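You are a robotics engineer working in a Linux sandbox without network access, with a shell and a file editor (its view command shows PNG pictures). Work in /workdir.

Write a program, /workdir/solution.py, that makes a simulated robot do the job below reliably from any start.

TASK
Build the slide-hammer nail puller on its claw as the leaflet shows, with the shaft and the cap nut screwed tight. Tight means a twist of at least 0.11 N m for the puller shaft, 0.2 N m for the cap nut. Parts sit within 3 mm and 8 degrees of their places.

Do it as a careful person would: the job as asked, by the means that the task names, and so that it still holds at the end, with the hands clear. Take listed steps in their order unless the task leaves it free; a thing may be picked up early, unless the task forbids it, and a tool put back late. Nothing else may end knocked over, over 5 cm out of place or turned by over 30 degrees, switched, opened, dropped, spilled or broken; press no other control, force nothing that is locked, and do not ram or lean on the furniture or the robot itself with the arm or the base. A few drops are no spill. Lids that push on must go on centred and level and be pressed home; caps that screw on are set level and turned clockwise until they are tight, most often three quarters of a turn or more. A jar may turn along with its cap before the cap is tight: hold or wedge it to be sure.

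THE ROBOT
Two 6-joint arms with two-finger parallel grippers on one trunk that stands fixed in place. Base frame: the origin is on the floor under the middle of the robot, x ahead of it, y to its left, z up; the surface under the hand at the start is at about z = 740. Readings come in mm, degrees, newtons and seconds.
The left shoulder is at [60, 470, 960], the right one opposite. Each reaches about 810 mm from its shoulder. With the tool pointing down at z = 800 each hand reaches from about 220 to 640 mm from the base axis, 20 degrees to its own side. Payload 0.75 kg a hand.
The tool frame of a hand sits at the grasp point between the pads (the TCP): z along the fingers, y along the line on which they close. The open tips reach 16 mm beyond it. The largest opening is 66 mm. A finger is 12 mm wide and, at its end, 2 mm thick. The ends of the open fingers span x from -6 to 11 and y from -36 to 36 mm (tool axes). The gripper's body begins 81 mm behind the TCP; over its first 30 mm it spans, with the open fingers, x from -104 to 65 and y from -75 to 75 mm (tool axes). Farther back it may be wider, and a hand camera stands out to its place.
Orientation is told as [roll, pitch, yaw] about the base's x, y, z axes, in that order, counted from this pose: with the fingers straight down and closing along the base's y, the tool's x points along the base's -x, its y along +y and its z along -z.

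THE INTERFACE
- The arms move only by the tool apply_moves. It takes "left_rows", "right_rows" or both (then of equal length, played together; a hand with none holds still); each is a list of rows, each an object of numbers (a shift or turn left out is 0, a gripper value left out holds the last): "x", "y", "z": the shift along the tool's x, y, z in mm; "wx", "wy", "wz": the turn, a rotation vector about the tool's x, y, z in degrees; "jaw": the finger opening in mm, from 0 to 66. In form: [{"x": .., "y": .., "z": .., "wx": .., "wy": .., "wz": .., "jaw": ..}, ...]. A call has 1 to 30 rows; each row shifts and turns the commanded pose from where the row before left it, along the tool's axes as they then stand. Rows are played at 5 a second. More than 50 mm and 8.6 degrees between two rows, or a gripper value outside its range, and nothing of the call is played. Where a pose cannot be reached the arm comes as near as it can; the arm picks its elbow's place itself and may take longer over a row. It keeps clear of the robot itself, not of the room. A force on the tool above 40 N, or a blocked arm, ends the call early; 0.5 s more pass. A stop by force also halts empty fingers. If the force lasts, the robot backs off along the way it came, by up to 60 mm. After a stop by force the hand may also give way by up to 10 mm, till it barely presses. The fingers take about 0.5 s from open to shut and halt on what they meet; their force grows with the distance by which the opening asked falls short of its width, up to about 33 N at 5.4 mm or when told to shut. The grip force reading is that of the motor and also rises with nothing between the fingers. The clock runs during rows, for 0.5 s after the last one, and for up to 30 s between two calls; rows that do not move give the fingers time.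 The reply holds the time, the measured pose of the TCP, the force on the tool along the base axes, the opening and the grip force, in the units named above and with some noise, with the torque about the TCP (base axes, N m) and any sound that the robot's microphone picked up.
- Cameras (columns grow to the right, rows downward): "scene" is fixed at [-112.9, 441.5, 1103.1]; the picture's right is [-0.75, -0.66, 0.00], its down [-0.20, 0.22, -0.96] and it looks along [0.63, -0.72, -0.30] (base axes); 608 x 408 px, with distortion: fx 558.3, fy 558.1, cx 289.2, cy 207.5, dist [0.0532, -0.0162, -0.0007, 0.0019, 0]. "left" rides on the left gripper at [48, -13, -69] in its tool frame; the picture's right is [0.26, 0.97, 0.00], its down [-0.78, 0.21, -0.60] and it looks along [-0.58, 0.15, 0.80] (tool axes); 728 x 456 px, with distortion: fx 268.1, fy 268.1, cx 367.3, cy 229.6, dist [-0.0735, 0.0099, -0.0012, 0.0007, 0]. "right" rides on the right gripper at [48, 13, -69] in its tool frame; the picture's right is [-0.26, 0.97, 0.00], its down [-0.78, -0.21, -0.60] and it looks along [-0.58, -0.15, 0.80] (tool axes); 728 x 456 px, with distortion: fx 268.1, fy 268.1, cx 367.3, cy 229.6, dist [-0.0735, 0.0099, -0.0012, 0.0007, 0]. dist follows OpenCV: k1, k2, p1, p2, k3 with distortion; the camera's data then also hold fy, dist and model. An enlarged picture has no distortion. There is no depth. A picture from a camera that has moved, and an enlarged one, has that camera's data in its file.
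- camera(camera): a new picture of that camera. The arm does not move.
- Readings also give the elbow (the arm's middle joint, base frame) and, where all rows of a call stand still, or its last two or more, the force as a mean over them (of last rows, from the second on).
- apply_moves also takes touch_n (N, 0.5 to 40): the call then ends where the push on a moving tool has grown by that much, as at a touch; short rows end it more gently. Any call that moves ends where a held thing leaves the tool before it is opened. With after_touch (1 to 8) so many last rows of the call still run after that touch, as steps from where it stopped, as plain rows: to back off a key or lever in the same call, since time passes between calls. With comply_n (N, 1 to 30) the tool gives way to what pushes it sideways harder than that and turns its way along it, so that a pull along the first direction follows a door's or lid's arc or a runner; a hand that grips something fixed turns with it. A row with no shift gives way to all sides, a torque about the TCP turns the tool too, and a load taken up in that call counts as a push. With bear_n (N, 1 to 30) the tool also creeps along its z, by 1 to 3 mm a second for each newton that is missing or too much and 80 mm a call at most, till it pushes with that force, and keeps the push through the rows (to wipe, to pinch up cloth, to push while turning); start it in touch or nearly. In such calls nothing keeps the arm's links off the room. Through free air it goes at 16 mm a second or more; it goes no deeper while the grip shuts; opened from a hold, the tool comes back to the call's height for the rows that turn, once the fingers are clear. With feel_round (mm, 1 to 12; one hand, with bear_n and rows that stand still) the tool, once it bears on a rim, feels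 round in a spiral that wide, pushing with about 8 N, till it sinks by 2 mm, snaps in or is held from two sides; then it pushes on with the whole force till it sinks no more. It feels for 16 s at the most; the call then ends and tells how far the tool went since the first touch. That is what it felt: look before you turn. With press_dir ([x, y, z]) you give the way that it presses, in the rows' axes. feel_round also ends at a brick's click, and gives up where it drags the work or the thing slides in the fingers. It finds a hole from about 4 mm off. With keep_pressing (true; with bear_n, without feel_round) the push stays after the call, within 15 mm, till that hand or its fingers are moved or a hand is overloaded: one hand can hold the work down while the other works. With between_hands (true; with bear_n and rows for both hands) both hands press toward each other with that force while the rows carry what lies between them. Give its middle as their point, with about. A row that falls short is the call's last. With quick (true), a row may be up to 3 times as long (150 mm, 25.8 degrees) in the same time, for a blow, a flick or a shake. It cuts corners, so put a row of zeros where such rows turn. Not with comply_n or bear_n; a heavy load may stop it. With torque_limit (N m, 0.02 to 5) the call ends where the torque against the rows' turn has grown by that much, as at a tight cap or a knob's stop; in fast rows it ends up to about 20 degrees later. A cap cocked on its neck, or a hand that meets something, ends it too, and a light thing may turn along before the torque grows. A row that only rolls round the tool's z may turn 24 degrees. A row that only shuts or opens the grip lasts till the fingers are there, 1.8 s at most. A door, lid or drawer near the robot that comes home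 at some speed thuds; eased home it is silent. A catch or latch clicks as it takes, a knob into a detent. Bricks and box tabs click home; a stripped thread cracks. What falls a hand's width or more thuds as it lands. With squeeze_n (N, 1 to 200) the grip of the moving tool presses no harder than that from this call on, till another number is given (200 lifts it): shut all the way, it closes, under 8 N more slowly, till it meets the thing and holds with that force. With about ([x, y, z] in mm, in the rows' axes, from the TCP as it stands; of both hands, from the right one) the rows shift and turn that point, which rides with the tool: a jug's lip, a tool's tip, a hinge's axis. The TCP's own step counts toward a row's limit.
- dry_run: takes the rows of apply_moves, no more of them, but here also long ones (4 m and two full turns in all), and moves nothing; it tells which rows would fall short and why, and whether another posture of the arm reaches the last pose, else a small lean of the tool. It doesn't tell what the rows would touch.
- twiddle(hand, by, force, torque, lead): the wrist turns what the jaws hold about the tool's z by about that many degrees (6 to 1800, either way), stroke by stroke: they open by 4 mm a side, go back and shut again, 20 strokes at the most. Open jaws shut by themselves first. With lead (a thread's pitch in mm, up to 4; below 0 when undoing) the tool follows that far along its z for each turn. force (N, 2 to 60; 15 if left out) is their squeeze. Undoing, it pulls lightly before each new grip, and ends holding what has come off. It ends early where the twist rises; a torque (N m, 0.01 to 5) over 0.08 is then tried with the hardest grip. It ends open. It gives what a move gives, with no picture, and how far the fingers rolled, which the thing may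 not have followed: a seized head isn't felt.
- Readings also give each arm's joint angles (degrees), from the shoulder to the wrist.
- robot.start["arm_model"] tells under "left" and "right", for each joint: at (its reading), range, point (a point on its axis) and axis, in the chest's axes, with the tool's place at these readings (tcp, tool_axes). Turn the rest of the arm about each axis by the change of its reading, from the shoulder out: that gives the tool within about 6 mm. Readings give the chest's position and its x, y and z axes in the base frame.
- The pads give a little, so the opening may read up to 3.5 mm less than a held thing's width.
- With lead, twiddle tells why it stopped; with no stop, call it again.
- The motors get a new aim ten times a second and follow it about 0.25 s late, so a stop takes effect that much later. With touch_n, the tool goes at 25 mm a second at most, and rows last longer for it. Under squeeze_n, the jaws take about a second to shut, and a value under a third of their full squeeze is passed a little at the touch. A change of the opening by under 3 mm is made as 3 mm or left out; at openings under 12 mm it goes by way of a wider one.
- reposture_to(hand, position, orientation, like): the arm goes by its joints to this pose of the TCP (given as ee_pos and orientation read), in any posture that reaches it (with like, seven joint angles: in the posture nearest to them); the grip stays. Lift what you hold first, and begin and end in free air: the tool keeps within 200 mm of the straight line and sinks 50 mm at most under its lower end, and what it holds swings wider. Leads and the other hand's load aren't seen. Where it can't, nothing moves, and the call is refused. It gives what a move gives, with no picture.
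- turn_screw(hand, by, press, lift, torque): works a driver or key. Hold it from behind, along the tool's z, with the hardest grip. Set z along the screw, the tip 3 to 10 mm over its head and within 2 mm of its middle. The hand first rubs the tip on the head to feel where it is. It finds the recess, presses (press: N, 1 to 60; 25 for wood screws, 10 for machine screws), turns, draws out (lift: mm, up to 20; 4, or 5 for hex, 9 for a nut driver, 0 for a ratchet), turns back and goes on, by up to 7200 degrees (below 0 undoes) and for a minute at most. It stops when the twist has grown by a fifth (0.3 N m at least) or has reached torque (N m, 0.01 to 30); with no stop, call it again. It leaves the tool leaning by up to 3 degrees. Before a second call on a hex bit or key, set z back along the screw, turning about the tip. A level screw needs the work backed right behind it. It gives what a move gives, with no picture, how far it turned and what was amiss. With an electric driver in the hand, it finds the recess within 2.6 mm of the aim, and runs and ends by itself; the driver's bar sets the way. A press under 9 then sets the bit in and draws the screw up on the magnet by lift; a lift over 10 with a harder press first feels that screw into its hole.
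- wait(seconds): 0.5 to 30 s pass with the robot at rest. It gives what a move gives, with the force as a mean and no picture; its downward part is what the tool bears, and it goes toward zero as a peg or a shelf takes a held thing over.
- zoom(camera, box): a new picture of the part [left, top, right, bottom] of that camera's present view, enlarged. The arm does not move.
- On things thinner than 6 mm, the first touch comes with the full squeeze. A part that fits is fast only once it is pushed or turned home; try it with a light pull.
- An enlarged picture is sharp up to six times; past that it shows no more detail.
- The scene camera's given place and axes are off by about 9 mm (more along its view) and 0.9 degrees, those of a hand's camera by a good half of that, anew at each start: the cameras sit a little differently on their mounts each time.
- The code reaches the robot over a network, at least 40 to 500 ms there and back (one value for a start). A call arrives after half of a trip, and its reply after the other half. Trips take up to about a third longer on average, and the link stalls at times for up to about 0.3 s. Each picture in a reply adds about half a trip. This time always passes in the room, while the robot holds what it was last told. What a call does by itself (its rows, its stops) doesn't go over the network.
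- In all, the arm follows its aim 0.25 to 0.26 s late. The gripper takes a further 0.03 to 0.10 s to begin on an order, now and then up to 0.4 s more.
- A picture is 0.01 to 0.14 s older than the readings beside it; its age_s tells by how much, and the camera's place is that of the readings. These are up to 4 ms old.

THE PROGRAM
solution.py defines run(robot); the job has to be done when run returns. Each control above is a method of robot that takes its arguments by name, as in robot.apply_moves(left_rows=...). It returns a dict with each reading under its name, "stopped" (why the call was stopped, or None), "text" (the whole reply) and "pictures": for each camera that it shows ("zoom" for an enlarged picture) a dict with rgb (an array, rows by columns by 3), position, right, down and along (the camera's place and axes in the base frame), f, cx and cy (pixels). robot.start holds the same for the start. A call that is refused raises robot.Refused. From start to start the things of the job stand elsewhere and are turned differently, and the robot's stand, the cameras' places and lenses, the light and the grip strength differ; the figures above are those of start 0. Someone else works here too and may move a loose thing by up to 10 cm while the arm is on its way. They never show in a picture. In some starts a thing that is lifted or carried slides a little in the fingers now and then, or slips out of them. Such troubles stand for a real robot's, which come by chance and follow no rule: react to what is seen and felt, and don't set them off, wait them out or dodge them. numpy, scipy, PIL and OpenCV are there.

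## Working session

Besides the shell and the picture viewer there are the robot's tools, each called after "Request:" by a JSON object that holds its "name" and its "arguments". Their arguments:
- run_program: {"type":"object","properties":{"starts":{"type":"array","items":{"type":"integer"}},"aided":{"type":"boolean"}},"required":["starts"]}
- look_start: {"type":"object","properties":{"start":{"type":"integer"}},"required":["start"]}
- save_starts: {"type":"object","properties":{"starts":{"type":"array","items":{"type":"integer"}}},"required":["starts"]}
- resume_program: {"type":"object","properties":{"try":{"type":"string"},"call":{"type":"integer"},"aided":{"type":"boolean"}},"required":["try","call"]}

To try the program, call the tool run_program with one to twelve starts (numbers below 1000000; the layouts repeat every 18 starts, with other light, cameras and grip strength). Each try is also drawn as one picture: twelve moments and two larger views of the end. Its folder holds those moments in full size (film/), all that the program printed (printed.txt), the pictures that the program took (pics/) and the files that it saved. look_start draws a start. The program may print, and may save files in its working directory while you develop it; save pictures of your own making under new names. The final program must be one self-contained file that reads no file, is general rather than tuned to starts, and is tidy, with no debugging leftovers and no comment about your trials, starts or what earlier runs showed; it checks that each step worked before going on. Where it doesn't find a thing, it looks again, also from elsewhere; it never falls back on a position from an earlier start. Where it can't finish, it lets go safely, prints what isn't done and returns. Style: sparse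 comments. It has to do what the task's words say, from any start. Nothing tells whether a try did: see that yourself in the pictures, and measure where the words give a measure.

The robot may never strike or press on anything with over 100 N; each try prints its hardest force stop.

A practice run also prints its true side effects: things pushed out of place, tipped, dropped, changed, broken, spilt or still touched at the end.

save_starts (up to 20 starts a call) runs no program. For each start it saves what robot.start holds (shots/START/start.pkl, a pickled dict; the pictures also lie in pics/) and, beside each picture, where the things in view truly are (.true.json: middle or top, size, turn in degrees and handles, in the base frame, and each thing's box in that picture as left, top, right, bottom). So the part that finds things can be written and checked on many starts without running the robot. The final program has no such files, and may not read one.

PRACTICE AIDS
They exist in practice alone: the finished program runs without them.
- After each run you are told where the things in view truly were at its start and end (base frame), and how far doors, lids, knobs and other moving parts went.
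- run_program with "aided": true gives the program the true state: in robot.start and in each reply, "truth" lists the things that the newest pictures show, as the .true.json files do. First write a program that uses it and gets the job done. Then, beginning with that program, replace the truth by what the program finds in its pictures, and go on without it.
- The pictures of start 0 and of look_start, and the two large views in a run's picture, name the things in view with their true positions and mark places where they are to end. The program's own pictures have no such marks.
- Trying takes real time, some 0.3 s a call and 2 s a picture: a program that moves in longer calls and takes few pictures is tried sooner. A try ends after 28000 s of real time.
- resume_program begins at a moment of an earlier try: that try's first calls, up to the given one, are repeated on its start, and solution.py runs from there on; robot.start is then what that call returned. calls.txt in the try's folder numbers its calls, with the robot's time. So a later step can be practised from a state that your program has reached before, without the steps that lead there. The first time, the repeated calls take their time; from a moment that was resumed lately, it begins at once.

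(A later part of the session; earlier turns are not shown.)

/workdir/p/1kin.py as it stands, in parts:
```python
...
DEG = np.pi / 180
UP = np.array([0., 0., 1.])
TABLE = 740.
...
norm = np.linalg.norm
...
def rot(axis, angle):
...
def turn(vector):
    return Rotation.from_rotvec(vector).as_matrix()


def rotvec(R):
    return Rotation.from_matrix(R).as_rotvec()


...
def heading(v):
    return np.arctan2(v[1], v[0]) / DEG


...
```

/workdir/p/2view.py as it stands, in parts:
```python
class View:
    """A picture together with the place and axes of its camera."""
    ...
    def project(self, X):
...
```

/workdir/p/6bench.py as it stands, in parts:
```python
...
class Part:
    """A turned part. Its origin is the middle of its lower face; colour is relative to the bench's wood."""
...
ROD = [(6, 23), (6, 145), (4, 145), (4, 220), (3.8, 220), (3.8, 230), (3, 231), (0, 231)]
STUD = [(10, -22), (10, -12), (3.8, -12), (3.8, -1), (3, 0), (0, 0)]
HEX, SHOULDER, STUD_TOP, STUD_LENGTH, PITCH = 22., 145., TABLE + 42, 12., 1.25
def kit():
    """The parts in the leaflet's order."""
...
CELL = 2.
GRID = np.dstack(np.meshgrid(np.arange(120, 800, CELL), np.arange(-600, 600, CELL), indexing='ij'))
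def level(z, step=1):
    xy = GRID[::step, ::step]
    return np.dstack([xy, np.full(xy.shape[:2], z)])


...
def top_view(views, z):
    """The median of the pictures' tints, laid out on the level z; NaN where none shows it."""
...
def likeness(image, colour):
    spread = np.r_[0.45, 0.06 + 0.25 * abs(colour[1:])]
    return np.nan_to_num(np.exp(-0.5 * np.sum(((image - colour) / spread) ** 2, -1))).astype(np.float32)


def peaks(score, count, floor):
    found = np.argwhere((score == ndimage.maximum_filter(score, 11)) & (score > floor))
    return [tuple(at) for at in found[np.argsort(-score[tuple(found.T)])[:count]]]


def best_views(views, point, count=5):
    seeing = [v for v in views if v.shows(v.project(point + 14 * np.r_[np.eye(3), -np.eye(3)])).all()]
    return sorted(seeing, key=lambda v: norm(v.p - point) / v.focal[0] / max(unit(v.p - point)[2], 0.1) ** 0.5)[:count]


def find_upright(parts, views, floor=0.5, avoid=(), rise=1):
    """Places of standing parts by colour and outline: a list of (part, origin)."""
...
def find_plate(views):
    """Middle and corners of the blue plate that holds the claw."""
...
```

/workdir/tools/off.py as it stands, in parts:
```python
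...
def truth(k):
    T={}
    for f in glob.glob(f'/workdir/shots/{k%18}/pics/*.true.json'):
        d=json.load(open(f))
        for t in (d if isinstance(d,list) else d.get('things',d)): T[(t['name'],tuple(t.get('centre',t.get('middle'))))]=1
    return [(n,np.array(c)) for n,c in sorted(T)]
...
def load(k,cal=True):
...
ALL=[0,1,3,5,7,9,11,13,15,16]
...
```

```bash
cd /workdir; cat p/5fit.py p/6bench.py p/dev.py tools/b.sh tools/off.py src/s1.py
```

```text
# ---------------------------------------------------------------- fitting turned shapes to edges

def frame(axis):
    x = unit(np.cross([0., 1, 0] if abs(axis[1]) < 0.7 else [1., 0, 0], axis))
    return np.array([x, np.cross(axis, x), axis]).T


def outline(profile, eye):
    """Points, tangents and weights of the edges that an eye sees; all in the shape's own axes."""
    profile = np.array(profile, float)
    step = np.diff(profile, axis=0)
    normal = unit(np.c_[step[:, 1], -step[:, 0]])
    X, T, weight = [], [], []
    for k, (r, z) in enumerate(profile[1:-1]):
        count = int(np.clip(2.4 * r, 16, 40))
        angle = (np.arange(count) + 0.5) * 2 * np.pi / count + k
        out = np.c_[np.cos(angle), np.sin(angle), 0 * angle]
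        rim = r * out + z * UP
        facing = sum(1 * (np.sum((n[0] * out + n[1] * UP) * (eye - rim), 1) > 0) for n in normal[k:k + 2])
        hollow = normal[k] @ step[k + 1] > 0
        X.append(rim)
        T.append(np.cross(UP, out))
        weight.append(np.array([0, 0 if hollow else 1, 0.4])[facing])
    for (r, z), (dr, dz) in zip(profile, step):
        if dz > 2 and norm(eye[:2]) > r + 10:
            t = np.linspace(0, 1, int(np.clip(dz / 1.5, 4, 24)) + 2)[1:-1, None]
            for side in (-1, 1):
                angle = np.arctan2(eye[1], eye[0]) + side * np.arccos(r / norm(eye[:2]))
                out = np.array([np.cos(angle), np.sin(angle), 0])
                X.append((r + dr * t) * out + (z + dz * t) * UP)
                T.append(0 * t + unit(dr * out + dz * UP))
                weight.append(np.full(len(t), 1.5))
    X, T, weight = map(np.concatenate, (X, T, weight))
    return X[weight > 0], T[weight > 0], weight[weight > 0]


def fit(profile, views, origin, axis=UP, shift=(4, 4, 4), lean=(0, 0), hidden=None):
    """Searches the pose in which a turned shape lies best on the pictures' edges.

    Returns its origin, its axis and the share of its outline that was found.
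    """
    origin, own = np.array(origin, float), frame(axis)
    span = np.r_[shift, np.multiply(lean, DEG)] + 1e-6
    pivot = np.mean(np.array(profile)[:, 1]) * UP
    rng = np.random.default_rng(0)

    def posed(u):
        R = own @ turn(np.r_[(u * span)[3:], 0])
        return origin + own @ ((u * span)[:3] + pivot) - R @ pivot, R

    def scores(u, trials, blur):
        p, R = posed(u)
        total, weights = np.zeros(len(trials)), 1e-9
        for v in views:
            X, T, weight = outline(profile, (v.p - p) @ R)
            uv = v.project(p + X @ R.T)
            keep = v.shows(uv) & ~(hidden(v, p + X @ R.T) if hidden else np.zeros(len(X), bool))
            if keep.any():
                X, T, weight, uv = X[keep], T[keep], weight[keep], uv[keep]
                J = [(v.project(a + X @ A.T) - uv) * 20 for a, A in map(posed, u + 0.05 * np.eye(5))]
                t = unit(v.project(p + (X + 0.05 * T) @ R.T) - uv)
                field = v.edges(blur * v.focal[0] / norm(p + R @ pivot - v.p))
                z = v.sample(uv.astype(np.float32) + np.tensordot(np.float32(trials - u), np.float32(J), 1), field)
                contrast = np.sqrt(np.maximum(z[..., 0] * (t[:, 1] ** 2 - t[:, 0] ** 2) - z[..., 1] * 2 * t.prod(1), 0))
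                total += contrast / (contrast + 18) @ weight
                weights += weight.sum()
        return total / weights

    best = np.zeros(5)
    trials = rng.uniform(-1, 1, (6000 // max(1, len(views) // 2), 5))
    coarse = max(0.4, 0.14 * np.median(shift))
    for blur in np.maximum(coarse * np.array([1, 1, .6, .4, .25, .1, .1]), 0.2):
        value = scores(best, trials, blur) - 0.006 * np.sum(trials ** 2, 1)
        elite = trials[np.argsort(-value)[:25]]
        best = elite[0]
        trials = elite[rng.integers(0, 10, 900)] + rng.normal(size=(900, 5)) * (0.5 * elite.std(0) + 0.01)
        trials = np.r_[elite, np.clip(trials, -1.2, 1.2)]
    best = elite[:12].mean(0)
    p, R = posed(best)
    return p, R[:, 2], scores(best, best[None], 0.25)[0]


# ---------------------------------------------------------------- the parts and the bench

class Part:
    """A turned part. Its origin is the middle of its lower face; colour is relative to the bench's wood."""

    def __init__(self, name, width, height, bore, colour, profile=None):
        self.name, self.radius, self.height, self.bore, self.colour = name, width / 2, height, bore / 2, np.array(colour)
        r, b = self.radius, self.bore
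        self.profile = profile or [(b, 2), (b, 1), (b + 1, 0), (r - .8, 0), (r, .8), (r, height - .8), (r - .8, height),
                                   (b + 1, height), (b, height - 1), (b, height - 2)]
        self.origin, self.axis, self.loose = None, UP, True

    def middle(self):
        return self.origin + self.axis * self.height / 2


ROD = [(6, 23), (6, 145), (4, 145), (4, 220), (3.8, 220), (3.8, 230), (3, 231), (0, 231)]
STUD = [(10, -22), (10, -12), (3.8, -12), (3.8, -1), (3, 0), (0, 0)]
HEX, SHOULDER, STUD_TOP, STUD_LENGTH, PITCH = 22., 145., TABLE + 42, 12., 1.25


def kit():
    """The parts in the leaflet's order."""
    ferrule, grip = (26, 9, 9, (-.26, .09, -.69)), (28, 19, 9, (-.45, .19, .04))
    return [Part('puller shaft', 18, 231, 0, (0, -.12, .2), [(0, 0), (9.2, 0), (9.2, HEX), (6, HEX)] + ROD[1:]),
            Part('anvil ring', 30, 9, 13, (.25, -.13, .21)),
            Part('rubber buffer', 26, 10, 13, (-.82, -.12, .23)),
            Part('sliding weight', 38, 58, 13, (-.18, .66, .18)),
            Part('stop collar', 34, 12, 9, (-.17, -.5, .62)),
            Part('brass ferrule', *ferrule), Part('leather grip', *grip),
            Part('white spacer', 28, 8, 9, (.54, -.16, .24)),
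            Part('leather grip', *grip), Part('brass ferrule', *ferrule),
            Part('cap nut', 28, 20, 0, (-.44, -.14, .28), [(0, 0), (13, 0), (14, 1), (14, 16), (10.75, 20), (0, 20)])]


CELL = 2.
GRID = np.dstack(np.meshgrid(np.arange(120, 800, CELL), np.arange(-600, 600, CELL), indexing='ij'))


def level(z, step=1):
    xy = GRID[::step, ::step]
    return np.dstack([xy, np.full(xy.shape[:2], z)])


def tint(view):
    """Brightness, redness and blueness per pixel, counted from those of the bench's wood."""
    c = np.log(cv2.GaussianBlur(view.rgb.astype(np.float32), (0, 0), 0.7) + 8)
    c = np.dstack([c.mean(2), c[..., 0] - c[..., 1], c[..., 2] - c[..., 1]])
    uv = view.project(level(TABLE, 3))
    bench = view.sample(uv[view.shows(uv)], c)
    warm = bench[(bench[:, 1] > 0) & (bench[:, 1] < 0.5) & (bench[:, 2] < -0.12)]
    return c - (np.median(warm, 0) if len(warm) > 20 else 0)


def top_view(views, z):
    """The median of the pictures' tints, laid out on the level z; NaN where none shows it."""
    X, layers = level(z), []
    for v in views:
        if not hasattr(v, 'tint'):
            v.tint = tint(v).astype(np.float32)
        uv = v.project(X)
        good = v.shows(uv) & (unit(v.p - X)[..., 2] > 0.5)
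        layers.append(np.where(good[..., None], v.sample(uv, v.tint), np.nan))
    layers = np.sort(layers, 0)
    count = np.isfinite(layers).sum(0, keepdims=True)
    return sum(np.take_along_axis(layers, k, 0)[0] for k in (np.maximum(count - 1, 0) // 2, count // 2)) / 2


def likeness(image, colour):
    spread = np.r_[0.45, 0.06 + 0.25 * abs(colour[1:])]
    return np.nan_to_num(np.exp(-0.5 * np.sum(((image - colour) / spread) ** 2, -1))).astype(np.float32)


def peaks(score, count, floor):
    found = np.argwhere((score == ndimage.maximum_filter(score, 11)) & (score > floor))
    return [tuple(at) for at in found[np.argsort(-score[tuple(found.T)])[:count]]]


def best_views(views, point, count=5):
    seeing = [v for v in views if v.shows(v.project(point + 14 * np.r_[np.eye(3), -np.eye(3)])).all()]
    return sorted(seeing, key=lambda v: norm(v.p - point) / v.focal[0] / max(unit(v.p - point)[2], 0.1) ** 0.5)[:count]


def find_upright(parts, views, floor=0.5, avoid=(), rise=1):
    """Places of standing parts by colour and outline: a list of (part, origin)."""
    d = norm(np.dstack(np.mgrid[-14:15, -14:15]) * CELL, axis=2)
    images, spots = {}, []
    for part in {p.name: p for p in parts}.values():
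        z = 10 * round(part.height / 10)
        if z not in images:
            images[z] = top_view(views, TABLE + z)
        face, around = (d > part.bore + 1) & (d < part.radius - 1), (d > part.radius + 3) & (d < part.radius + 11)
        score = cv2.filter2D(likeness(images[z], part.colour), -1, face / face.sum() - around / around.sum())
        for at in peaks(score, 4, 0.12):
            guess = np.r_[GRID[at], TABLE]
            seeing = best_views(views, guess + part.height * UP)
            if seeing and all(norm(guess[:2] - p[:2]) > gap for p, gap in avoid):
                origin, _, share = fit(part.profile, seeing, guess, shift=(6, 6, rise))
                if share > floor:
                    spots.append((part.name, origin, share + 0.15 * score[at]))
    say('spots', [(n[:7], o[:2].round().tolist(), round(float(s), 2)) for n, o, s in spots])  #dbg
    places = [next(i for i, other in enumerate(spots) if norm(other[1] - spot[1]) < 15) for spot in spots]
    worth, which = np.zeros((len(parts), len(spots))), {}
    for (name, origin, value), place in zip(spots, places):
        for i, part in enumerate(parts):
            if part.name == name and value > worth[i, place]:
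                worth[i, place], which[i, place] = value, origin
    return [(parts[i], which[i, j]) for i, j in zip(*linear_sum_assignment(-worth)) if worth[i, j] > 0]


def find_lying(part, views, heights, floor=0.45):
    """The best pose of a part that lies on its side with its axis at one of the heights, or None."""
    offsets = np.dstack(np.mgrid[-60:61, -60:61]) * CELL
    width = 5 if part.height > 100 else part.radius - 3
    options = []
    for z in heights:
        like, angles, score = likeness(top_view(views, z), part.colour), np.arange(0, 180, 6) * DEG, []
        for angle in angles:
            along, across = np.moveaxis(offsets @ rot(2, angle)[:2, :2], 2, 0)
            bars = [1. * ((abs(along) < part.height / 2) & (abs(across - c) < width)) for c in (0, 2 * width + 8, -2 * width - 8)]
            middle, one, other = (cv2.filter2D(like, -1, bar / bar.sum()) for bar in bars)
            score.append(middle - np.maximum(one, other))
        for at in peaks(np.max(score, 0), 2, 0.12):
            guess, angle = np.r_[GRID[at], z], angles[np.argmax(score, 0)[at]]
            seeing = best_views(views, guess, 4)
            for axis in np.outer([1, -1], rot(2, angle)[:, 0]) if seeing else ():
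                origin, axis, _ = fit(part.profile, seeing, guess - axis * part.height / 2, axis,
                                      (1, 4, 4 + part.height / 9), (min(25, 900 / part.height), 0))
                options.append(fit(part.profile, seeing, origin, axis, (1, 2, 8), (min(8, 250 / part.height), 0.6)))
    say('lying', [(o.round().tolist(), a.round(2).tolist(), round(float(s), 2)) for o, a, s in options])  #dbg
    best = max(options, key=lambda o: o[2], default=None)
    return best[:2] if best and best[2] > floor else None


def find_plate(views):
    """Middle and corners of the blue plate that holds the claw."""
    blue = ndimage.binary_fill_holes(ndimage.binary_opening(top_view(views, TABLE + 8)[..., 2] > 0.16, iterations=2))
    labels, count = ndimage.label(blue)
    boxes = [cv2.minAreaRect(GRID[labels == k + 1].astype(np.float32)) for k in range(count)]
    box = min(boxes, key=lambda b: norm(np.sort(b[1]) - [90, 110]), default=None)
    if box is None or norm(np.sort(box[1]) - [90, 110]) > 25:
        return None
    return box


def carve(views):
    """Heights, on every third grid line, of all that no picture sees the bench's wood through."""
    heights = np.full(level(0, 3).shape[:2], TABLE)
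    woods = [cv2.erode(v.free * ((norm(v.tint[..., 1:], axis=2) < 0.11) & (v.tint[..., 0] > -0.65)), np.ones((2, 2)))
             for v in views]
    for z in TABLE + np.arange(4, 190, 10):
        solid = sum(v.sample(v.project(level(z, 3)), wood) for v, wood in zip(views, woods)) == 0
        heights[solid & (heights >= z - 15)] = z + 6
    near_edge = np.argmax((heights == TABLE).mean(1) > 0.4)
    heights[:near_edge + 3] = TABLE
    return heights


import pickle
np.set_printoptions(precision=2, suppress=True, linewidth=220)
MOVES = []
def say(*words):
    with open('log.txt', 'a') as f: print(*words, file=f)
def keep(name, x):
    with open(name + '.pkl', 'wb') as f: pickle.dump(x, f)
cat p/[0-9]*.py p/dev.py "$@" > solution.py; python -m pyflakes solution.py 2>/dev/null | grep -v unused; python -m py_compile solution.py; date +%T
import glob,json,time,sys,pickle
exec(''.join(open(f).read() for f in sorted(glob.glob('/workdir/p/[0-9]*.py'))+['/workdir/p/dev.py']))
say=print
def truth(k):
    T={}
    for f in glob.glob(f'/workdir/shots/{k%18}/pics/*.true.json'):
        d=json.load(open(f))
        for t in (d if isinstance(d,list) else d.get('things',d)): T[(t['name'],tuple(t.get('centre',t.get('middle'))))]=1
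    return [(n,np.array(c)) for n,c in sorted(T)]
class Rb: pass
def load(k,cal=True):
    f=sorted(glob.glob(f'/workdir/runs/*_start{k}/survey.pkl'))[-1]; start,out=pickle.load(open(f,'rb')); rb=Rb(); rb.start=start
    arms=[Arm(rb,h) for h in('left','right')]; A={a.name:a for a in arms}; views=[]
    for h,r,pic in out: A[h].reply=r; A[h].note_mount(View(pic))
    for h,r,pic in out: A[h].reply=r; views.append(A[h].adopt(View(pic)))
    for a in arms: a.free=mask_fingers([v for v in views if v.arm is a])
    for v in views: v.free=v.arm.free
    c=f'/tmp/cal{k}.pkl'
    if cal=='new' or not glob.glob(c):
        t=time.time(); print(k,calibrate(arms,views),round(time.time()-t,1),'s'); pickle.dump(([a.errors for a in arms],[(v.p,v.R) for v in views]),open(c,'wb'))
    E,PR=pickle.load(open(c,'rb'))
    for a,e in zip(arms,E): a.errors=e
    for v,(p,R) in zip(views,PR): v.p,v.R=p,R
    return arms,views
def save(ims,f='/tmp/a.png',W=1500):
    x=y=h=0;pos=[]; ims=[np.clip(i if i.ndim==3 else np.dstack([i]*3),0,255).astype(np.uint8) for i in ims]
    for i in ims:
        if x+i.shape[1]>W: x=0;y+=h;h=0
        pos.append((x,y));x+=i.shape[1]+3;h=max(h,i.shape[0]+3)
    M=np.zeros((y+h,max(p[0]+i.shape[1] for p,i in zip(pos,ims)),3),np.uint8)
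    for (x,y),i in zip(pos,ims): M[y:y+i.shape[0],x:x+i.shape[1]]=i
    cv2.imwrite(f,M[...,::-1])
ALL=[0,1,3,5,7,9,11,13,15,16]

def draw(v,items,reach=None,px=360,at=None):
    im=v.rgb; x0=y0=0; sc=1
    if reach:
        c=v.project(at); d=reach*v.focal[0]/norm(at-v.p); sc=px/(2*d); x0,y0=c-d
        im=cv2.warpAffine(im,np.array([[sc,0,-x0*sc],[0,sc,-y0*sc]]),(px,px),flags=cv2.INTER_CUBIC)
    im=np.ascontiguousarray((255*(im/255.)**.7).astype(np.uint8))
    for (prof,o,a),col in zip(items,[(0,255,0),(255,0,255),(0,200,255)]):
        R=frame(a); X,T,w=outline(prof,(v.p-o)@R)
        for u in (v.project(o+X@R.T)-[x0,y0])*sc: cv2.circle(im,(int(u[0]*16),int(u[1]*16)),12,col,-1,cv2.LINE_AA,4)
    return im

SURVEY = [(260, 350, 1010, 60, 50, 60), (500, 310, 1000, 50, 40, -60), (500, 340, 1020, 100, 50, 60), (510, 140, 990, 30, 20, 0),
          (410, 30, 990, -30, 40, -60), (280, 60, 980, 30, -10, 0), (400, 80, 990, 10, 10, 0), (290, 20, 990, 10, 50, 60),
          (420, 300, 990, 0, 5, 0), (270, 300, 990, 0, -10, 0), (270, 310, 1030, 20, 40, -60)]
def run(robot):
    arms=[Arm(robot,h) for h in('left','right')]; out=[]
    home=np.array([0,-26,112,0,95,0])*DEG
    for a in arms: a.follow(a.spaced([home]))
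    for a in arms:
        for x,y,z,az,tilt,roll in SURVEY:
            q=a.solve(np.array([x,y*a.side,z]),tool(-az*a.side,tilt,-roll*a.side))
            a.follow(a.spaced([q]),hold=2)
            pic=robot.camera(camera=a.name)['pictures'][a.name]; out.append((a.name,{k:v for k,v in a.reply.items() if k!='pictures'},pic))
        a.follow(a.spaced([home]))
    keep('survey',(robot.start,out))
    a=arms[1]; rng=np.random.default_rng(int(robot.start['left_ee_pos'][2]*10))
    for k in range(6):
        p=np.array([rng.uniform(400,540),rng.uniform(-160,0),985.]); sd=rng.choice([-1,1]); az=heading(p-a.shoulder)+sd*22; rate=sd*[0,1.5,3][k%3]
        a.bias*=0; a.follow(a.spaced([a.solve(p+[0,0,55],tool(az,48))]),hold=0); off=np.zeros(3); E=[]; z=55
        for i in range(8):
            dz=15 if i==0 else 3.5
            a.follow(a.solve(p+off+np.linspace(z,z-dz,3)[1:,None]*UP,np.array([tool(az+rate*t*(1+(i==0)),48) for t in(.5,1)])),hold=0); z-=dz; az+=rate*(1+(i==0))
            e=p+z*UP-a.pose()[0]; E.append(e.round(1)); off+=e*[1,1,0]*(.9 if i==0 else .6)
        say(abs(rate),*E)
    keep('moves',MOVES)
```

```bash
cd /workdir; cat src/e8.py src/e7.py; ls runs | tail -30
```

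```text
def run(robot):
    L,Rr=Hand(robot,'left'),Hand(robot,'right')
    N=('cap nut','puller shaft')
    Rr.restore({'qc': [1.164388, 0.819891, 1.499179, 1.689714, -1.386756, -0.885003], 'qd': [1.162119, 0.816111, 1.505812, 1.683606, -1.380647, -0.878022], 'sg': [1, 1, -1, 1, -1, -1], 'corr': [0.]*6})
    stud=W4([450.3,-99.9,782]); gp=np.array([3.5,0,7])
    Rr.follow([Rr.qd],jaw=44); p,R=Rr.true(Rr.qd); Rr.lin(p-R[:,2]*70,mm=30); Rr.to(*Rr.put([380,-170,1040],gp,30))
    c=W4([423,-280,750.5])
    Rr.to(*Rr.put(c+[0,0,250],gp,0)); Rr.lin(*Rr.put(c+[0,0,20],gp,0),mm=30); Rr.trim(tol=1,n=3); Rr.lin(*Rr.put(c,gp,0),mm=6); Rr.trim(tol=1,n=2)
    Rr.follow([Rr.qd],jaw=0,hold=3); Rr.tshow('shut'); Rr.truth(N); Rr.corr*=0
    Rr.lin(*Rr.put(c+[0,0,290],gp,0),mm=30); top=np.r_[stud[:2],1011.5]
    Rr.to(*Rr.put(top+[0,0,25],gp,0,radial('right',top)+140)); Rr.lin(*Rr.put(top+[0,0,5],gp,0,radial('right',top)+140),mm=6); Rr.trim(); Rr.tshow('over')
    Rr.look(top-[0,0,10],25,'over'); Rr.follow([Rr.qd]); Rr.truth(N)
    for z in (0,-3,-6):
        Rr.lin(*Rr.put(top+[0,0,z],gp,0,radial('right',top)+140),mm=3); Rr.tshow(f'z{z}'); Rr.truth(N)
    for s in range(9):
        for k in range(7):
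            Rr.orbit(stud,-40,dz=-.14 if s<5 else 0,step=8); r=Rr.r
            t={x['name']:x for x in r['truth']}
            log(s,k,'Tz',r['right_wrist_torque'][2],'Fz',r['right_wrist_force'][2],'o',r['right_opening'],r['right_grasp_force'],'z',round(Rr.true(Rr.q())[0][2],1),[(t[n]['yaw'],t[n]['tilt'],t[n]['foot_top_z'][1]) for n in N if n in t],r.get('heard',''))
        Rr.follow([Rr.qd],jaw=42,hold=2); Rr.orbit(stud,280,step=8); Rr.follow([Rr.qd],jaw=0,hold=3)
    Rr.follow([Rr.qd],jaw=42,hold=2); Rr.look(top-[0,0,10],25,'end'); Rr.dump()
def run(robot):
    L,Rr=Hand(robot,'left'),Hand(robot,'right')
    N=('puller shaft','puller claw')
    Rr.restore({'qc': [1.164388, 0.819891, 1.499179, 1.689714, -1.386756, -0.885003], 'qd': [1.162119, 0.816111, 1.505812, 1.683606, -1.380647, -0.878022], 'sg': [1, 1, -1, 1, -1, -1], 'corr': [0.]*6})
    stud=W4([450.3,-99.9,782]); gp=np.array([3.5,0,9])
    Rr.follow([Rr.qd],jaw=40); Rr.lin(*Rr.put(np.r_[stud[:2],850],gp,55,79),mm=25); Rr.lin(*Rr.put(np.r_[stud[:2],783],gp,55,79),mm=20); Rr.trim(tol=1.5,n=2)
    Rr.follow([Rr.qd],jaw=0,hold=3); Rr.tshow('shut'); Rr.truth(N[:1])
    for k in range(10):
        Rr.orbit(stud,-7.5,step=4); Rr.tshow('cw'); Rr.truth(N[:1])
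    Rr.follow([Rr.qd],jaw=40); Rr.truth(N); Rr.corr*=0
    p,R=Rr.true(Rr.qd); Rr.lin(p-R[:,2]*70,mm=30); Rr.to(*Rr.put([400,-150,1040],gp,30)); Rr.to(*Rr.put(np.r_[stud[:2],1020],gp,0)); Rr.lin(*Rr.put(np.r_[stud[:2],992],gp,0));Rr.trim(tol=1.5,n=2)
    for jaw in(30,0):
        Rr.follow([Rr.qd],jaw=jaw,hold=3); T=[]
        for k in range(6):
            Rr.orbit(stud,-8,step=4); T.append(Rr.r['right_wrist_torque'][2])
        log('torque',jaw,T); Rr.tshow(); Rr.truth(N[:1])
        Rr.follow([Rr.qd],jaw=30); Rr.orbit(stud,48)
    Rr.corr*=0; Rr.lin(*Rr.put(np.r_[stud[:2],1022],gp,0)); Rr.to(*Rr.put([380,-170,1040],gp,48))
    for nm,c,h,dia,zr in(('anvil ring',[489,46],9,30,975),('rubber buffer',[563,-147],10,26,803)):
        c=W4([*c,740]); th=48; gp=gpoint(th,-1); N=(nm,'puller claw')
        Rr.to(*Rr.put(c+[-80,-60,300],gp,th),jaw=dia+16); Rr.to(*Rr.put(c+[0,0,100],gp,th)) if nm[0]=='a' else Rr.to(*Rr.put(c+[0,0,300],gp,th,20))
        az=None if nm[0]=='a' else 15
        Rr.lin(*Rr.put(c+[0,0,15],gp,th,az),mm=25); Rr.trim(tol=1.2,n=3); Rr.lin(*Rr.put(c,gp,th,az),mm=5); Rr.trim(tol=1,n=2); Rr.tshow('at')
        Rr.look(None,0,'pick'); Rr.follow([Rr.qd],jaw=0,hold=3); Rr.tshow('shut'); Rr.truth(N[:1]); Rr.corr*=0
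        Rr.lin(*Rr.put(c+[0,0,290],gp,th,az),mm=30); top=np.r_[stud[:2],1001]
        Rr.to(*Rr.put(top+[0,0,25],gp,th)); Rr.lin(*Rr.put(top+[0,0,5],gp,th),mm=6); Rr.trim(); Rr.tshow('over')
        Rr.look(top,25,'over'); Rr.follow([Rr.qd]); Rr.truth(N)
        for z in (995,975,930,910,890,850,820,803):
            if z>=zr: Rr.lin(*Rr.put(np.r_[stud[:2],z],gp,th),mm=8); Rr.tshow(f'z{z}'); Rr.truth(N)
        Rr.follow([Rr.qd],jaw=dia+14,hold=2); log(Rr.r['text'].split('chest axes')[1][50:],[k for k in Rr.r if 'sound' in k]); Rr.corr*=0
        p,R=Rr.true(Rr.qd); Rr.lin(p-R[:,2]*70,mm=30); Rr.truth(N); p,R=Rr.true(Rr.qd); Rr.lin([*p[:2],1040],mm=40)
    robot.zoom(camera='scene',box=[200,200,340,300])
    Rr.follow([Rr.qd],jaw=40);Rr.truth(('anvil ring','rubber buffer')); Rr.dump()
002_start0
003_start0
004_start4
005_start4
006_start4
007_start4
008_start4
009_start4
010_start4
011_start4
012_start4
013_start0
013_start15
013_start3
014_start1
014_start11
014_start13
014_start16
014_start5
014_start7
014_start9
```

View /workdir/start0/pics/000_scene.png

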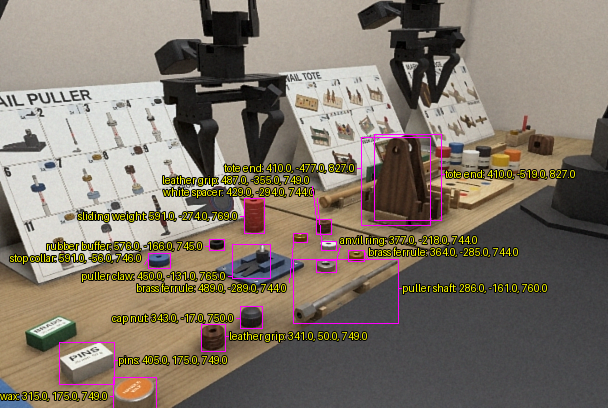

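```bash
cd /workdir; cat > /tmp/t.py <<'E'
exec(open('/workdir/tools/off.py').read())
ims=[]
for k in range(18):
    s=pickle.load(open(f'shots/{k}/start.pkl','rb')); v=View(s['pictures']['scene']); T=truth(k)
    c=[c for n,c in T if 'claw' in n][0]; st=c+[0,-19,0]
    print(k,v.p.round(),v.size,v.focal.round(),c[:2],'tip',v.project(np.r_[st[:2],1030]).round(),'stud',v.project(np.r_[st[:2],780]).round(),'az',round(heading(st-v.p)),'d',round(norm(st-v.p)), s['pictures']['left']['rgb'].shape, round(s['pictures']['left']['f']), s['chest position'])
E
python /tmp/t.py
```

```text
0 [-113.  442. 1103.] [608 408] [558. 558.] [ 450. -131.] tip [267.  88.] stud [269. 250.] az -46 d 884 (456, 728, 3) 268 [-0.1, 0.1, 960.1]
1 [ 154.  963. 1355.] [608 408] [558. 558.] [450. -81.] tip [261. 131.] stud [264. 239.] az -74 d 1252 (456, 728, 3) 268 [-0.0, 0.1, 960.0]Traceback (most recent call last):
  File "/tmp/t.py", line 5, in <module>
    c=[c for n,c in T if 'claw' in n][0]; st=c+[0,-19,0]
      ~~~~~~~~~~~~~~~~~~~~~~~~~~~~~~~^^^
IndexError: list index out of range
```

```bash
cd /workdir; sed -i "s/c=\[c for n,c in T if 'claw' in n\]\[0\]/c=([c for n,c in T if 'claw' in n]+[np.array([480,-90,0.])])[0]/" /tmp/t.py; python /tmp/t.py | cut -c1-130
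```

```text
0 [-113.  442. 1103.] [608 408] [558. 558.] [ 450. -131.] tip [267.  88.] stud [269. 250.] az -46 d 884 (456, 728, 3) 268 [-0.1, 0
1 [ 154.  963. 1355.] [608 408] [558. 558.] [450. -81.] tip [261. 131.] stud [264. 239.] az -74 d 1252 (456, 728, 3) 268 [-0.0, 0.
2 [ -31. -752. 1227.] [608 408] [558. 558.] [480. -90.] tip [331.  90.] stud [326. 239.] az 52 d 1476 (456, 728, 3) 268 [0.2, -0.1
3 [ -36. -725. 1217.] [608 408] [558. 558.] [450. -81.] tip [306. 104.] stud [304. 258.] az 52 d 911 (456, 728, 3) 268 [0.1, 0.0, 
4 [ 123.  659. 1133.] [608 408] [558. 558.] [450. -81.] tip [284. 107.] stud [284. 265.] az -67 d 905 (456, 728, 3) 268 [-0.1, -0.
5 [ 282.  620. 1184.] [608 408] [529. 529.] [450. -81.] tip [280.  97.] stud [281. 255.] az -77 d 850 (456, 728, 3) 268 [0.0, 0.2,
6 [-124.  453. 1201.] [608 408] [558. 558.] [480. -90.] tip [251. 105.] stud [255. 256.] az -43 d 1457 (456, 728, 3) 268 [0.1, 0.1
7 [ 281.  683. 1044.] [608 408] [558. 558.] [450. -81.] tip [258. 108.] stud [260. 277.] az -78 d 848 (456, 728, 3) 268 [0.1, 0.0,
8 [  80.  977. 1154.] [608 408] [558. 558.] [ 500. -131.] tip [238. 140.] stud [240. 252.] az -70 d 1264 (456, 728, 3) 268 [0.1, -
9 [  64. -918. 1098.] [608 408] [558. 558.] [ 450. -131.] tip [297.  94.] stud [297. 249.] az 63 d 922 (456, 728, 3) 268 [-0.1, 0.
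10 [ 178.  776. 1104.] [608 408] [558. 558.] [450. -81.] tip [263.  90.] stud [264. 237.] az -73 d 978 (456, 728, 3) 268 [-0.1, 0.
11 [-259.  468. 1080.] [608 408] [558. 558.] [450. -81.] tip [212. 127.] stud [216. 277.] az -39 d 962 (456, 728, 3) 268 [-0.1, -0
12 [-126.  498. 1122.] [608 408] [558. 558.] [480. -90.] tip [226.  70.] stud [232. 226.] az -45 d 1413 (456, 728, 3) 268 [0.0, 0.
13 [ 235.  652. 1182.] [608 408] [558. 558.] [450. -81.] tip [247.  77.] stud [252. 238.] az -74 d 886 (456, 728, 3) 268 [-0.0, -0
14 [   40. -1162.  1135.] [608 408] [558. 558.] [450. -81.] tip [319. 134.] stud [317. 252.] az 69 d 1197 (456, 728, 3) 268 [-0.1,
15 [  16. 1053. 1187.] [608 408] [558. 558.] [550.  19.] tip [273. 134.] stud [274. 246.] az -63 d 1254 (456, 728, 3) 268 [-0.0, -
16 [ 244.  704. 1180.] [608 408] [540. 540.] [500. -31.] tip [245.  95.] stud [250. 248.] az -71 d 898 (456, 728, 3) 268 [-0.0, -0
17 [  56. -836. 1184.] [608 408] [558. 558.] [ 450. -131.] tip [375.  93.] stud [366. 253.] az 60 d 895 (456, 728, 3) 268 [0.1, -0
```

```bash
cd /workdir; python - <<'E'
import re
s=open('p/6bench.py').read()
a=s.index('class Part:'); b=s.index('ROD = [')
s=s[:a]+'''class Part:
    """A turned part. Its origin is the middle of its lower face; colour is counted from the bench's wood."""

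    def __init__(self, name, width, height, bore=0, colour=(0, 0, 0), profile=None):
        self.name, self.radius, self.height, self.bore, self.colour = name, width / 2, height, bore / 2, np.array(colour)
        r, b = self.radius, self.bore
        self.profile = profile or [(b, 2), (b, 1), (b + 1, 0), (r - .8, 0), (r, .8), (r, height - .8), (r - .8, height),
                                   (b + 1, height), (b, height - 1), (b, height - 2)]
        self.steps = [(r, 0, height)]
        self.origin, self.axis = None, UP

    def at(self, height):
        return self.origin + self.axis * height

    def middle(self):
        return self.at(self.height / 2)

    def upright(self):
        return abs(self.axis[2]) > 0.7

    def distance(self, along, across):
        """From the surface, negative inside, for points given in the part's own axes."""
        gaps = [(across - r, abs(along - (a + b) / 2) - (b - a) / 2) for r, a, b in self.steps]
        return np.min([np.where((u > 0) & (v > 0), np.hypot(u, v), np.maximum(u, v)) for u, v in gaps], 0)

    def gap(self, X):
        along = (X - self.origin) @ self.axis
        return self.distance(along, np.sqrt(np.maximum(np.sum((X - self.origin) ** 2, -1) - along ** 2, 0)))


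'''+s[b:]
s=s.replace('''    return [Part('puller shaft', 18, 231, 0, (0, -.12, .2), [(0, 0), (9.2, 0), (9.2, HEX), (6, HEX)] + ROD[1:]),
            Part('anvil''','''    shaft = Part('puller shaft', 18, 231, 0, (0, -.12, .2), [(0, 0), (9.2, 0), (9.2, HEX), (6, HEX)] + ROD[1:])
    shaft.steps = [(9.2, 0, HEX), (6, 0, SHOULDER), (4, 0, shaft.height)]
    return [shaft,
            Part('anvil''')
a=s.index('def find_lying'); b=s.index('def find_plate')
s=s[:a]+'''def match_lying(part, like, middle, angle, span):
    """Shifts and turns the silhouette of a lying part to where it covers its colour best."""
    along, across = np.mgrid[-6.5:part.height + 7:1 + part.height // 100, -part.radius - 6:part.radius + 6.1]
    gap = part.distance(along, abs(across))
    flat = np.c_[along[gap < 6] - part.height / 2, across[gap < 6]]
    inside = np.clip(0.5 - gap[gap < 6], 0, 1)
    weight = inside / inside.sum() - (1 - inside) / (1 - inside).sum()
    rng = np.random.default_rng(0)
    for scale in 0.6 ** np.arange(6):
        trials = np.r_[np.zeros((1, 3)), rng.uniform(-1, 1, (200, 3)) * span * scale]
        middles, angles = middle + trials[:, :2] @ rot(2, -angle)[:2, :2], angle + trials[:, 2] * DEG
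        cells = (middles[:, None] + flat @ rot(2, -angles)[:, :2, :2] - GRID[0, 0]) / CELL
        score = ndimage.map_coordinates(like, np.moveaxis(cells, 2, 0), order=1) @ weight
        middle, angle = middles[score.argmax()], angles[score.argmax()]
    return score.max(), middle, angle


def find_lying(part, views, heights, free=None):
    """Poses of a part on its side with its axis at one of the heights, as (score, origin, axis), best first."""
    offsets = np.dstack(np.mgrid[-60:61, -60:61]) * CELL
    width = 5 if part.height > 100 else part.radius - 3
    options = []
    for z in heights:
        like, angles, score = likeness(top_view(views, z), part.colour), np.arange(0, 180, 6) * DEG, []
        for angle in angles:
            along, across = np.moveaxis(offsets @ rot(2, angle)[:2, :2], 2, 0)
            bars = [1. * ((abs(along) < part.height / 2) & (abs(across - c) < width)) for c in (0, 2 * width + 8, -2 * width - 8)]
            middle, one, other = (cv2.filter2D(like, -1, bar / bar.sum()) for bar in bars)
            score.append(middle - np.maximum(one, other))
        for at in peaks(np.max(score, 0) * (free(level(z)) if free else 1), 2, 0.1):
            for back in (0, np.pi):
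                span = 4 + part.height / 12, 4, min(25, 900 / part.height)
                value, middle, angle = match_lying(part, like, GRID[at], angles[np.argmax(score, 0)[at]] + back, span)
                axis = rot(2, angle)[:, 0]
                options.append((value, np.r_[middle, z] - axis * part.height / 2, axis))
    say('lying', [(round(float(s), 2), o.round().tolist(), round(heading(a))) for s, o, a in options])  #dbg
    return sorted(options, key=lambda option: -option[0])


'''+s[b:]
open('p/6bench.py','w').write(s)
s=open('p/4cal.py').read()
s+='''

def level_bench(arms, views, feet):
    """Shifts and tilts the calibrated frame so that the feet of the standing parts lie on the bench."""
    middle = feet.mean(0)

    def misfit(u):
        return np.r_[(feet[:, 2] - TABLE + u[0] + np.cross(np.r_[u[1:], 0] * DEG, feet - middle)[:, 2]) / 0.5, u[1:] / 0.5]
    u = least_squares(misfit, np.zeros(3), loss='soft_l1').x
    tilt = turn(np.r_[u[1:], 0] * DEG)
    say('level', u, misfit(u) * .5)  #dbg

    def moved(X):
        return (X - middle) @ tilt.T + middle + u[0] * UP
    for arm in arms:
        arm.errors[6:9] = moved(arm.shoulder + arm.errors[6:9]) - arm.shoulder
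        arm.errors[9:12] = rotvec(tilt @ turn(arm.errors[9:12] * DEG)) / DEG
    for v in views:
        v.p, v.R = moved(v.p), tilt @ v.R
'''
open('p/4cal.py','w').write(s)
E
cat > /tmp/t.py <<'E'
exec(open('/workdir/tools/off.py').read())
def say(*a):
    if a[0] in('level','lying'): print(*a)
for k in ALL:
    arms,views=load(k); P=kit(); T=truth(k)
    F=find_upright(P[1:],views,rise=4); level_bench(arms,views,np.array([o for _,o in F])); F=find_upright(P[1:],views,rise=0)
    A=[];B=[]
    for p,o in F:
        c=[c for n,c in T if n==p.name and norm(c[:2]-o[:2])<20]
        if c: A.append(o[:2]);B.append(c[0][:2])
    M=cv2.estimateAffinePartial2D(np.array(A),np.array(B),method=cv2.LMEDS)[0]; g=lambda x:M[:,:2]@x[:2]+M[:,2]
    t=time.time(); L=find_lying(P[0],views,[760,748]); s,o,a=L[0]
    box=find_plate(views); c=np.r_[box[0],STUD_TOP]; so,_,sh=fit(STUD,best_views(views,c),c,shift=(9,9,2))
    tc=[c for n,c in T if 'claw' in n]; ts=[c for n,c in T if 'shaft' in n]
    print(k,len(F),'res',np.std([g(a_)-b for a_,b in zip(A,B)]).round(2),'scale',norm(M[:,0]).round(4),'shaft err',g(o+a*115.5)-ts[0][:2],round(heading(M[:,:2]@a[:2]),1),'stud',g(so)-tc[0][:2] if tc else 0,so[2].round(1),round(sh,2),round(time.time()-t,1))
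E
python /tmp/t.py 2>&1 | cut -c1-330
```

```text
level [ 1.87  0.18 -0.17] [-0.17  0.02 -0.47  0.24 -0.17  0.05  0.87  0.22  0.16 -0.69  0.18 -0.17]
lying [(0.43, [289.0, -277.0, 760.0], 90), (0.54, [290.0, -47.0, 760.0], -90), (0.26, [188.0, 268.0, 760.0], 91), (0.25, [188.0, 500.0, 760.0], -91), (0.43, [291.0, -278.0, 748.0], 90), (0.55, [292.0, -49.0, 748.0], -90), (0.37, [727.0, 220.0, 748.0], 91), (0.31, [728.0, 413.0, 748.0], -92)]
0 10 res 0.35 scale 1.0009 shaft err [ 2.8  -1.03] -90.2 stud [  0.58 -18.97] 781.9 0.59 4.1
level [ 1.93 -0.05  0.04] [-0.78 -0.02  0.07  0.35  0.14  0.16  1.88 -0.1  -0.2  -0.7  -0.05  0.04]
lying [(0.42, [289.0, -223.0, 760.0], 90), (0.55, [289.0, 8.0, 760.0], -90), (0.28, [181.0, 390.0, 760.0], 90), (0.23, [199.0, 600.0, 760.0], -90), (0.41, [292.0, -222.0, 748.0], 90), (0.54, [291.0, 9.0, 748.0], -90), (0.35, [721.0, 289.0, 748.0], 92), (0.22, [715.0, 522.0, 748.0], -87)]
1 10 res 0.37 scale 1.0001 shaft err [0.26 2.79] -90.3 stud [  0.6  -19.18] 782.5 0.56 4.1
level [-1.16  0.16  0.08] [-0.43  0.2   0.1   0.4   0.01 -0.07  2.1  -0.48  0.09 -0.85  0.16  0.08]
lying [(0.39, [289.0, -223.0, 760.0], 90), (0.51, [288.0, 9.0, 760.0], -90), (0.25, [183.0, 275.0, 760.0], 92), (0.24, [179.0, 507.0, 760.0], -90), (0.41, [291.0, -219.0, 748.0], 90), (0.51, [290.0, 9.0, 748.0], -90), (0.35, [722.0, 290.0, 748.0], 92), (0.29, [717.0, 531.0, 748.0], -90)]
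3 10 res 0.3 scale 0.9999 shaft err [2.27 2.26] -90.1 stud [  0.59 -19.25] 782.9 0.54 4.1
level [ 1.59  0.02 -0.05] [-0.32  0.23 -0.08  0.1  -0.21  0.32  1.27  0.27 -0.41 -0.8   0.02 -0.05]
lying [(0.37, [288.0, -226.0, 760.0], 90), (0.5, [289.0, 6.0, 760.0], -90), (0.26, [186.0, 277.0, 760.0], 91), (0.26, [185.0, 519.0, 760.0], -91), (0.38, [291.0, -222.0, 748.0], 90), (0.52, [291.0, 8.0, 748.0], -90), (0.35, [723.0, 272.0, 748.0], 91), (0.31, [722.0, 533.0, 748.0], -91)]
5 10 res 0.33 scale 1.0015 shaft err [2.31 2.89] -90.0 stud [  0.59 -19.29] 782.7 0.57 3.9
level [ 1.31 -0.06 -0.21] [ 0.04 -0.11  0.04  0.04 -0.6   0.01  1.01 -0.03  0.64 -1.2  -0.06 -0.21]
lying [(0.39, [281.0, -228.0, 760.0], 89), (0.51, [284.0, 4.0, 760.0], -91), (0.33, [708.0, 282.0, 760.0], 91), (0.29, [706.0, 530.0, 760.0], -91), (0.41, [282.0, -223.0, 748.0], 89), (0.52, [286.0, 5.0, 748.0], -91), (0.36, [721.0, 274.0, 748.0], 91), (0.31, [722.0, 530.0, 748.0], -91)]
7 10 res 0.24 scale 1.0008 shaft err [1.94 2.91] -90.1 stud [  0.1  -18.67] 783.3 0.59 4.0
level [-1.12 -0.07  0.25] [ 0.09  0.36 -0.35  0.09 -0.11  0.05  0.89  0.13 -0.22 -1.62 -0.07  0.25]
lying [(0.41, [283.0, -275.0, 760.0], 89), (0.54, [287.0, -46.0, 760.0], -91), (0.29, [189.0, 402.0, 760.0], 90), (0.34, [208.0, 600.0, 760.0], -90), (0.42, [285.0, -277.0, 748.0], 89), (0.55, [289.0, -47.0, 748.0], -91), (0.32, [724.0, 193.0, 748.0], 91), (0.31, [726.0, 393.0, 748.0], -92)]
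9 10 res 0.37 scale 1.0012 shaft err [ 2.26 -0.47] -90.0 stud [  0.44 -19.1 ] 782.4 0.55 4.1
level [ 0.25  0.02 -0.08] [-0.08 -0.13  0.01 -0.19  0.14  0.16  2.02 -0.19  0.29 -1.61  0.02 -0.08]
lying [(0.4, [282.0, -224.0, 760.0], 90), (0.53, [282.0, 7.0, 760.0], -90), (0.34, [703.0, 268.0, 760.0], 91), (0.31, [705.0, 454.0, 760.0], -92), (0.42, [283.0, -222.0, 748.0], 89), (0.55, [284.0, 8.0, 748.0], -90), (0.21, [176.0, 306.0, 748.0], 90), (0.23, [178.0, 585.0, 748.0], -91)]
11 10 res 0.36 scale 1.0002 shaft err [1.62 4.22] -89.9 stud [  0.31 -19.34] 782.6 0.56 3.7
level [0.32 0.04 0.14] [ 0.15  0.33 -0.11  0.35 -0.13 -0.19  1.15 -0.27 -0.08 -0.89  0.04  0.14]
lying [(0.39, [285.0, -226.0, 760.0], 89), (0.5, [288.0, 7.0, 760.0], -91), (0.3, [704.0, 217.0, 760.0], 89), (0.31, [714.0, 449.0, 760.0], -94), (0.39, [288.0, -222.0, 748.0], 89), (0.52, [290.0, 8.0, 748.0], -90), (0.32, [721.0, 232.0, 748.0], 90), (0.32, [726.0, 463.0, 748.0], -93)]
13 10 res 0.32 scale 1.0007 shaft err [2.16 3.91] -90.0 stud [  0.18 -18.63] 782.9 0.6 3.9
level [ 2.74  0.   -0.28] [ 0.96  0.2   1.35 -0.05 -0.74 -0.31  2.18 -0.26 -0.17 -1.52  0.   -0.28]
lying [(0.54, [793.0, 320.0, 760.0], 90), (0.54, [792.0, 569.0, 760.0], -89), (0.45, [387.0, -122.0, 760.0], 90), (0.58, [386.0, 109.0, 760.0], -90), (0.23, [793.0, 452.0, 748.0], 90), (0.22, [795.0, 678.0, 748.0], -90), (0.42, [394.0, -116.0, 748.0], 91), (0.51, [391.0, 112.0, 748.0], -89)]
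15 10 res 0.29 scale 1.0013 shaft err [0.34 3.52] -90.1 stud [  0.43 -18.89] 782.0 0.5 4.1
level [-3.46  0.04  0.45] [ 0.08  0.43 -0.2   0.37 -0.25 -0.1   1.47 -0.12 -0.07 -1.51  0.04  0.45]
lying [(0.42, [343.0, -174.0, 760.0], 89), (0.56, [344.0, 58.0, 760.0], -90), (0.36, [764.0, 319.0, 760.0], 91), (0.31, [763.0, 554.0, 760.0], -91), (0.43, [347.0, -168.0, 748.0], 89), (0.55, [348.0, 62.0, 748.0], -90), (0.35, [779.0, 332.0, 748.0], 91), (0.32, [778.0, 565.0, 748.0], -91)]
16 10 res 0.35 scale 0.9989 shaft err [0.27 2.01] -90.0 stud [  0.41 -19.02] 782.7 0.56 4.1
```

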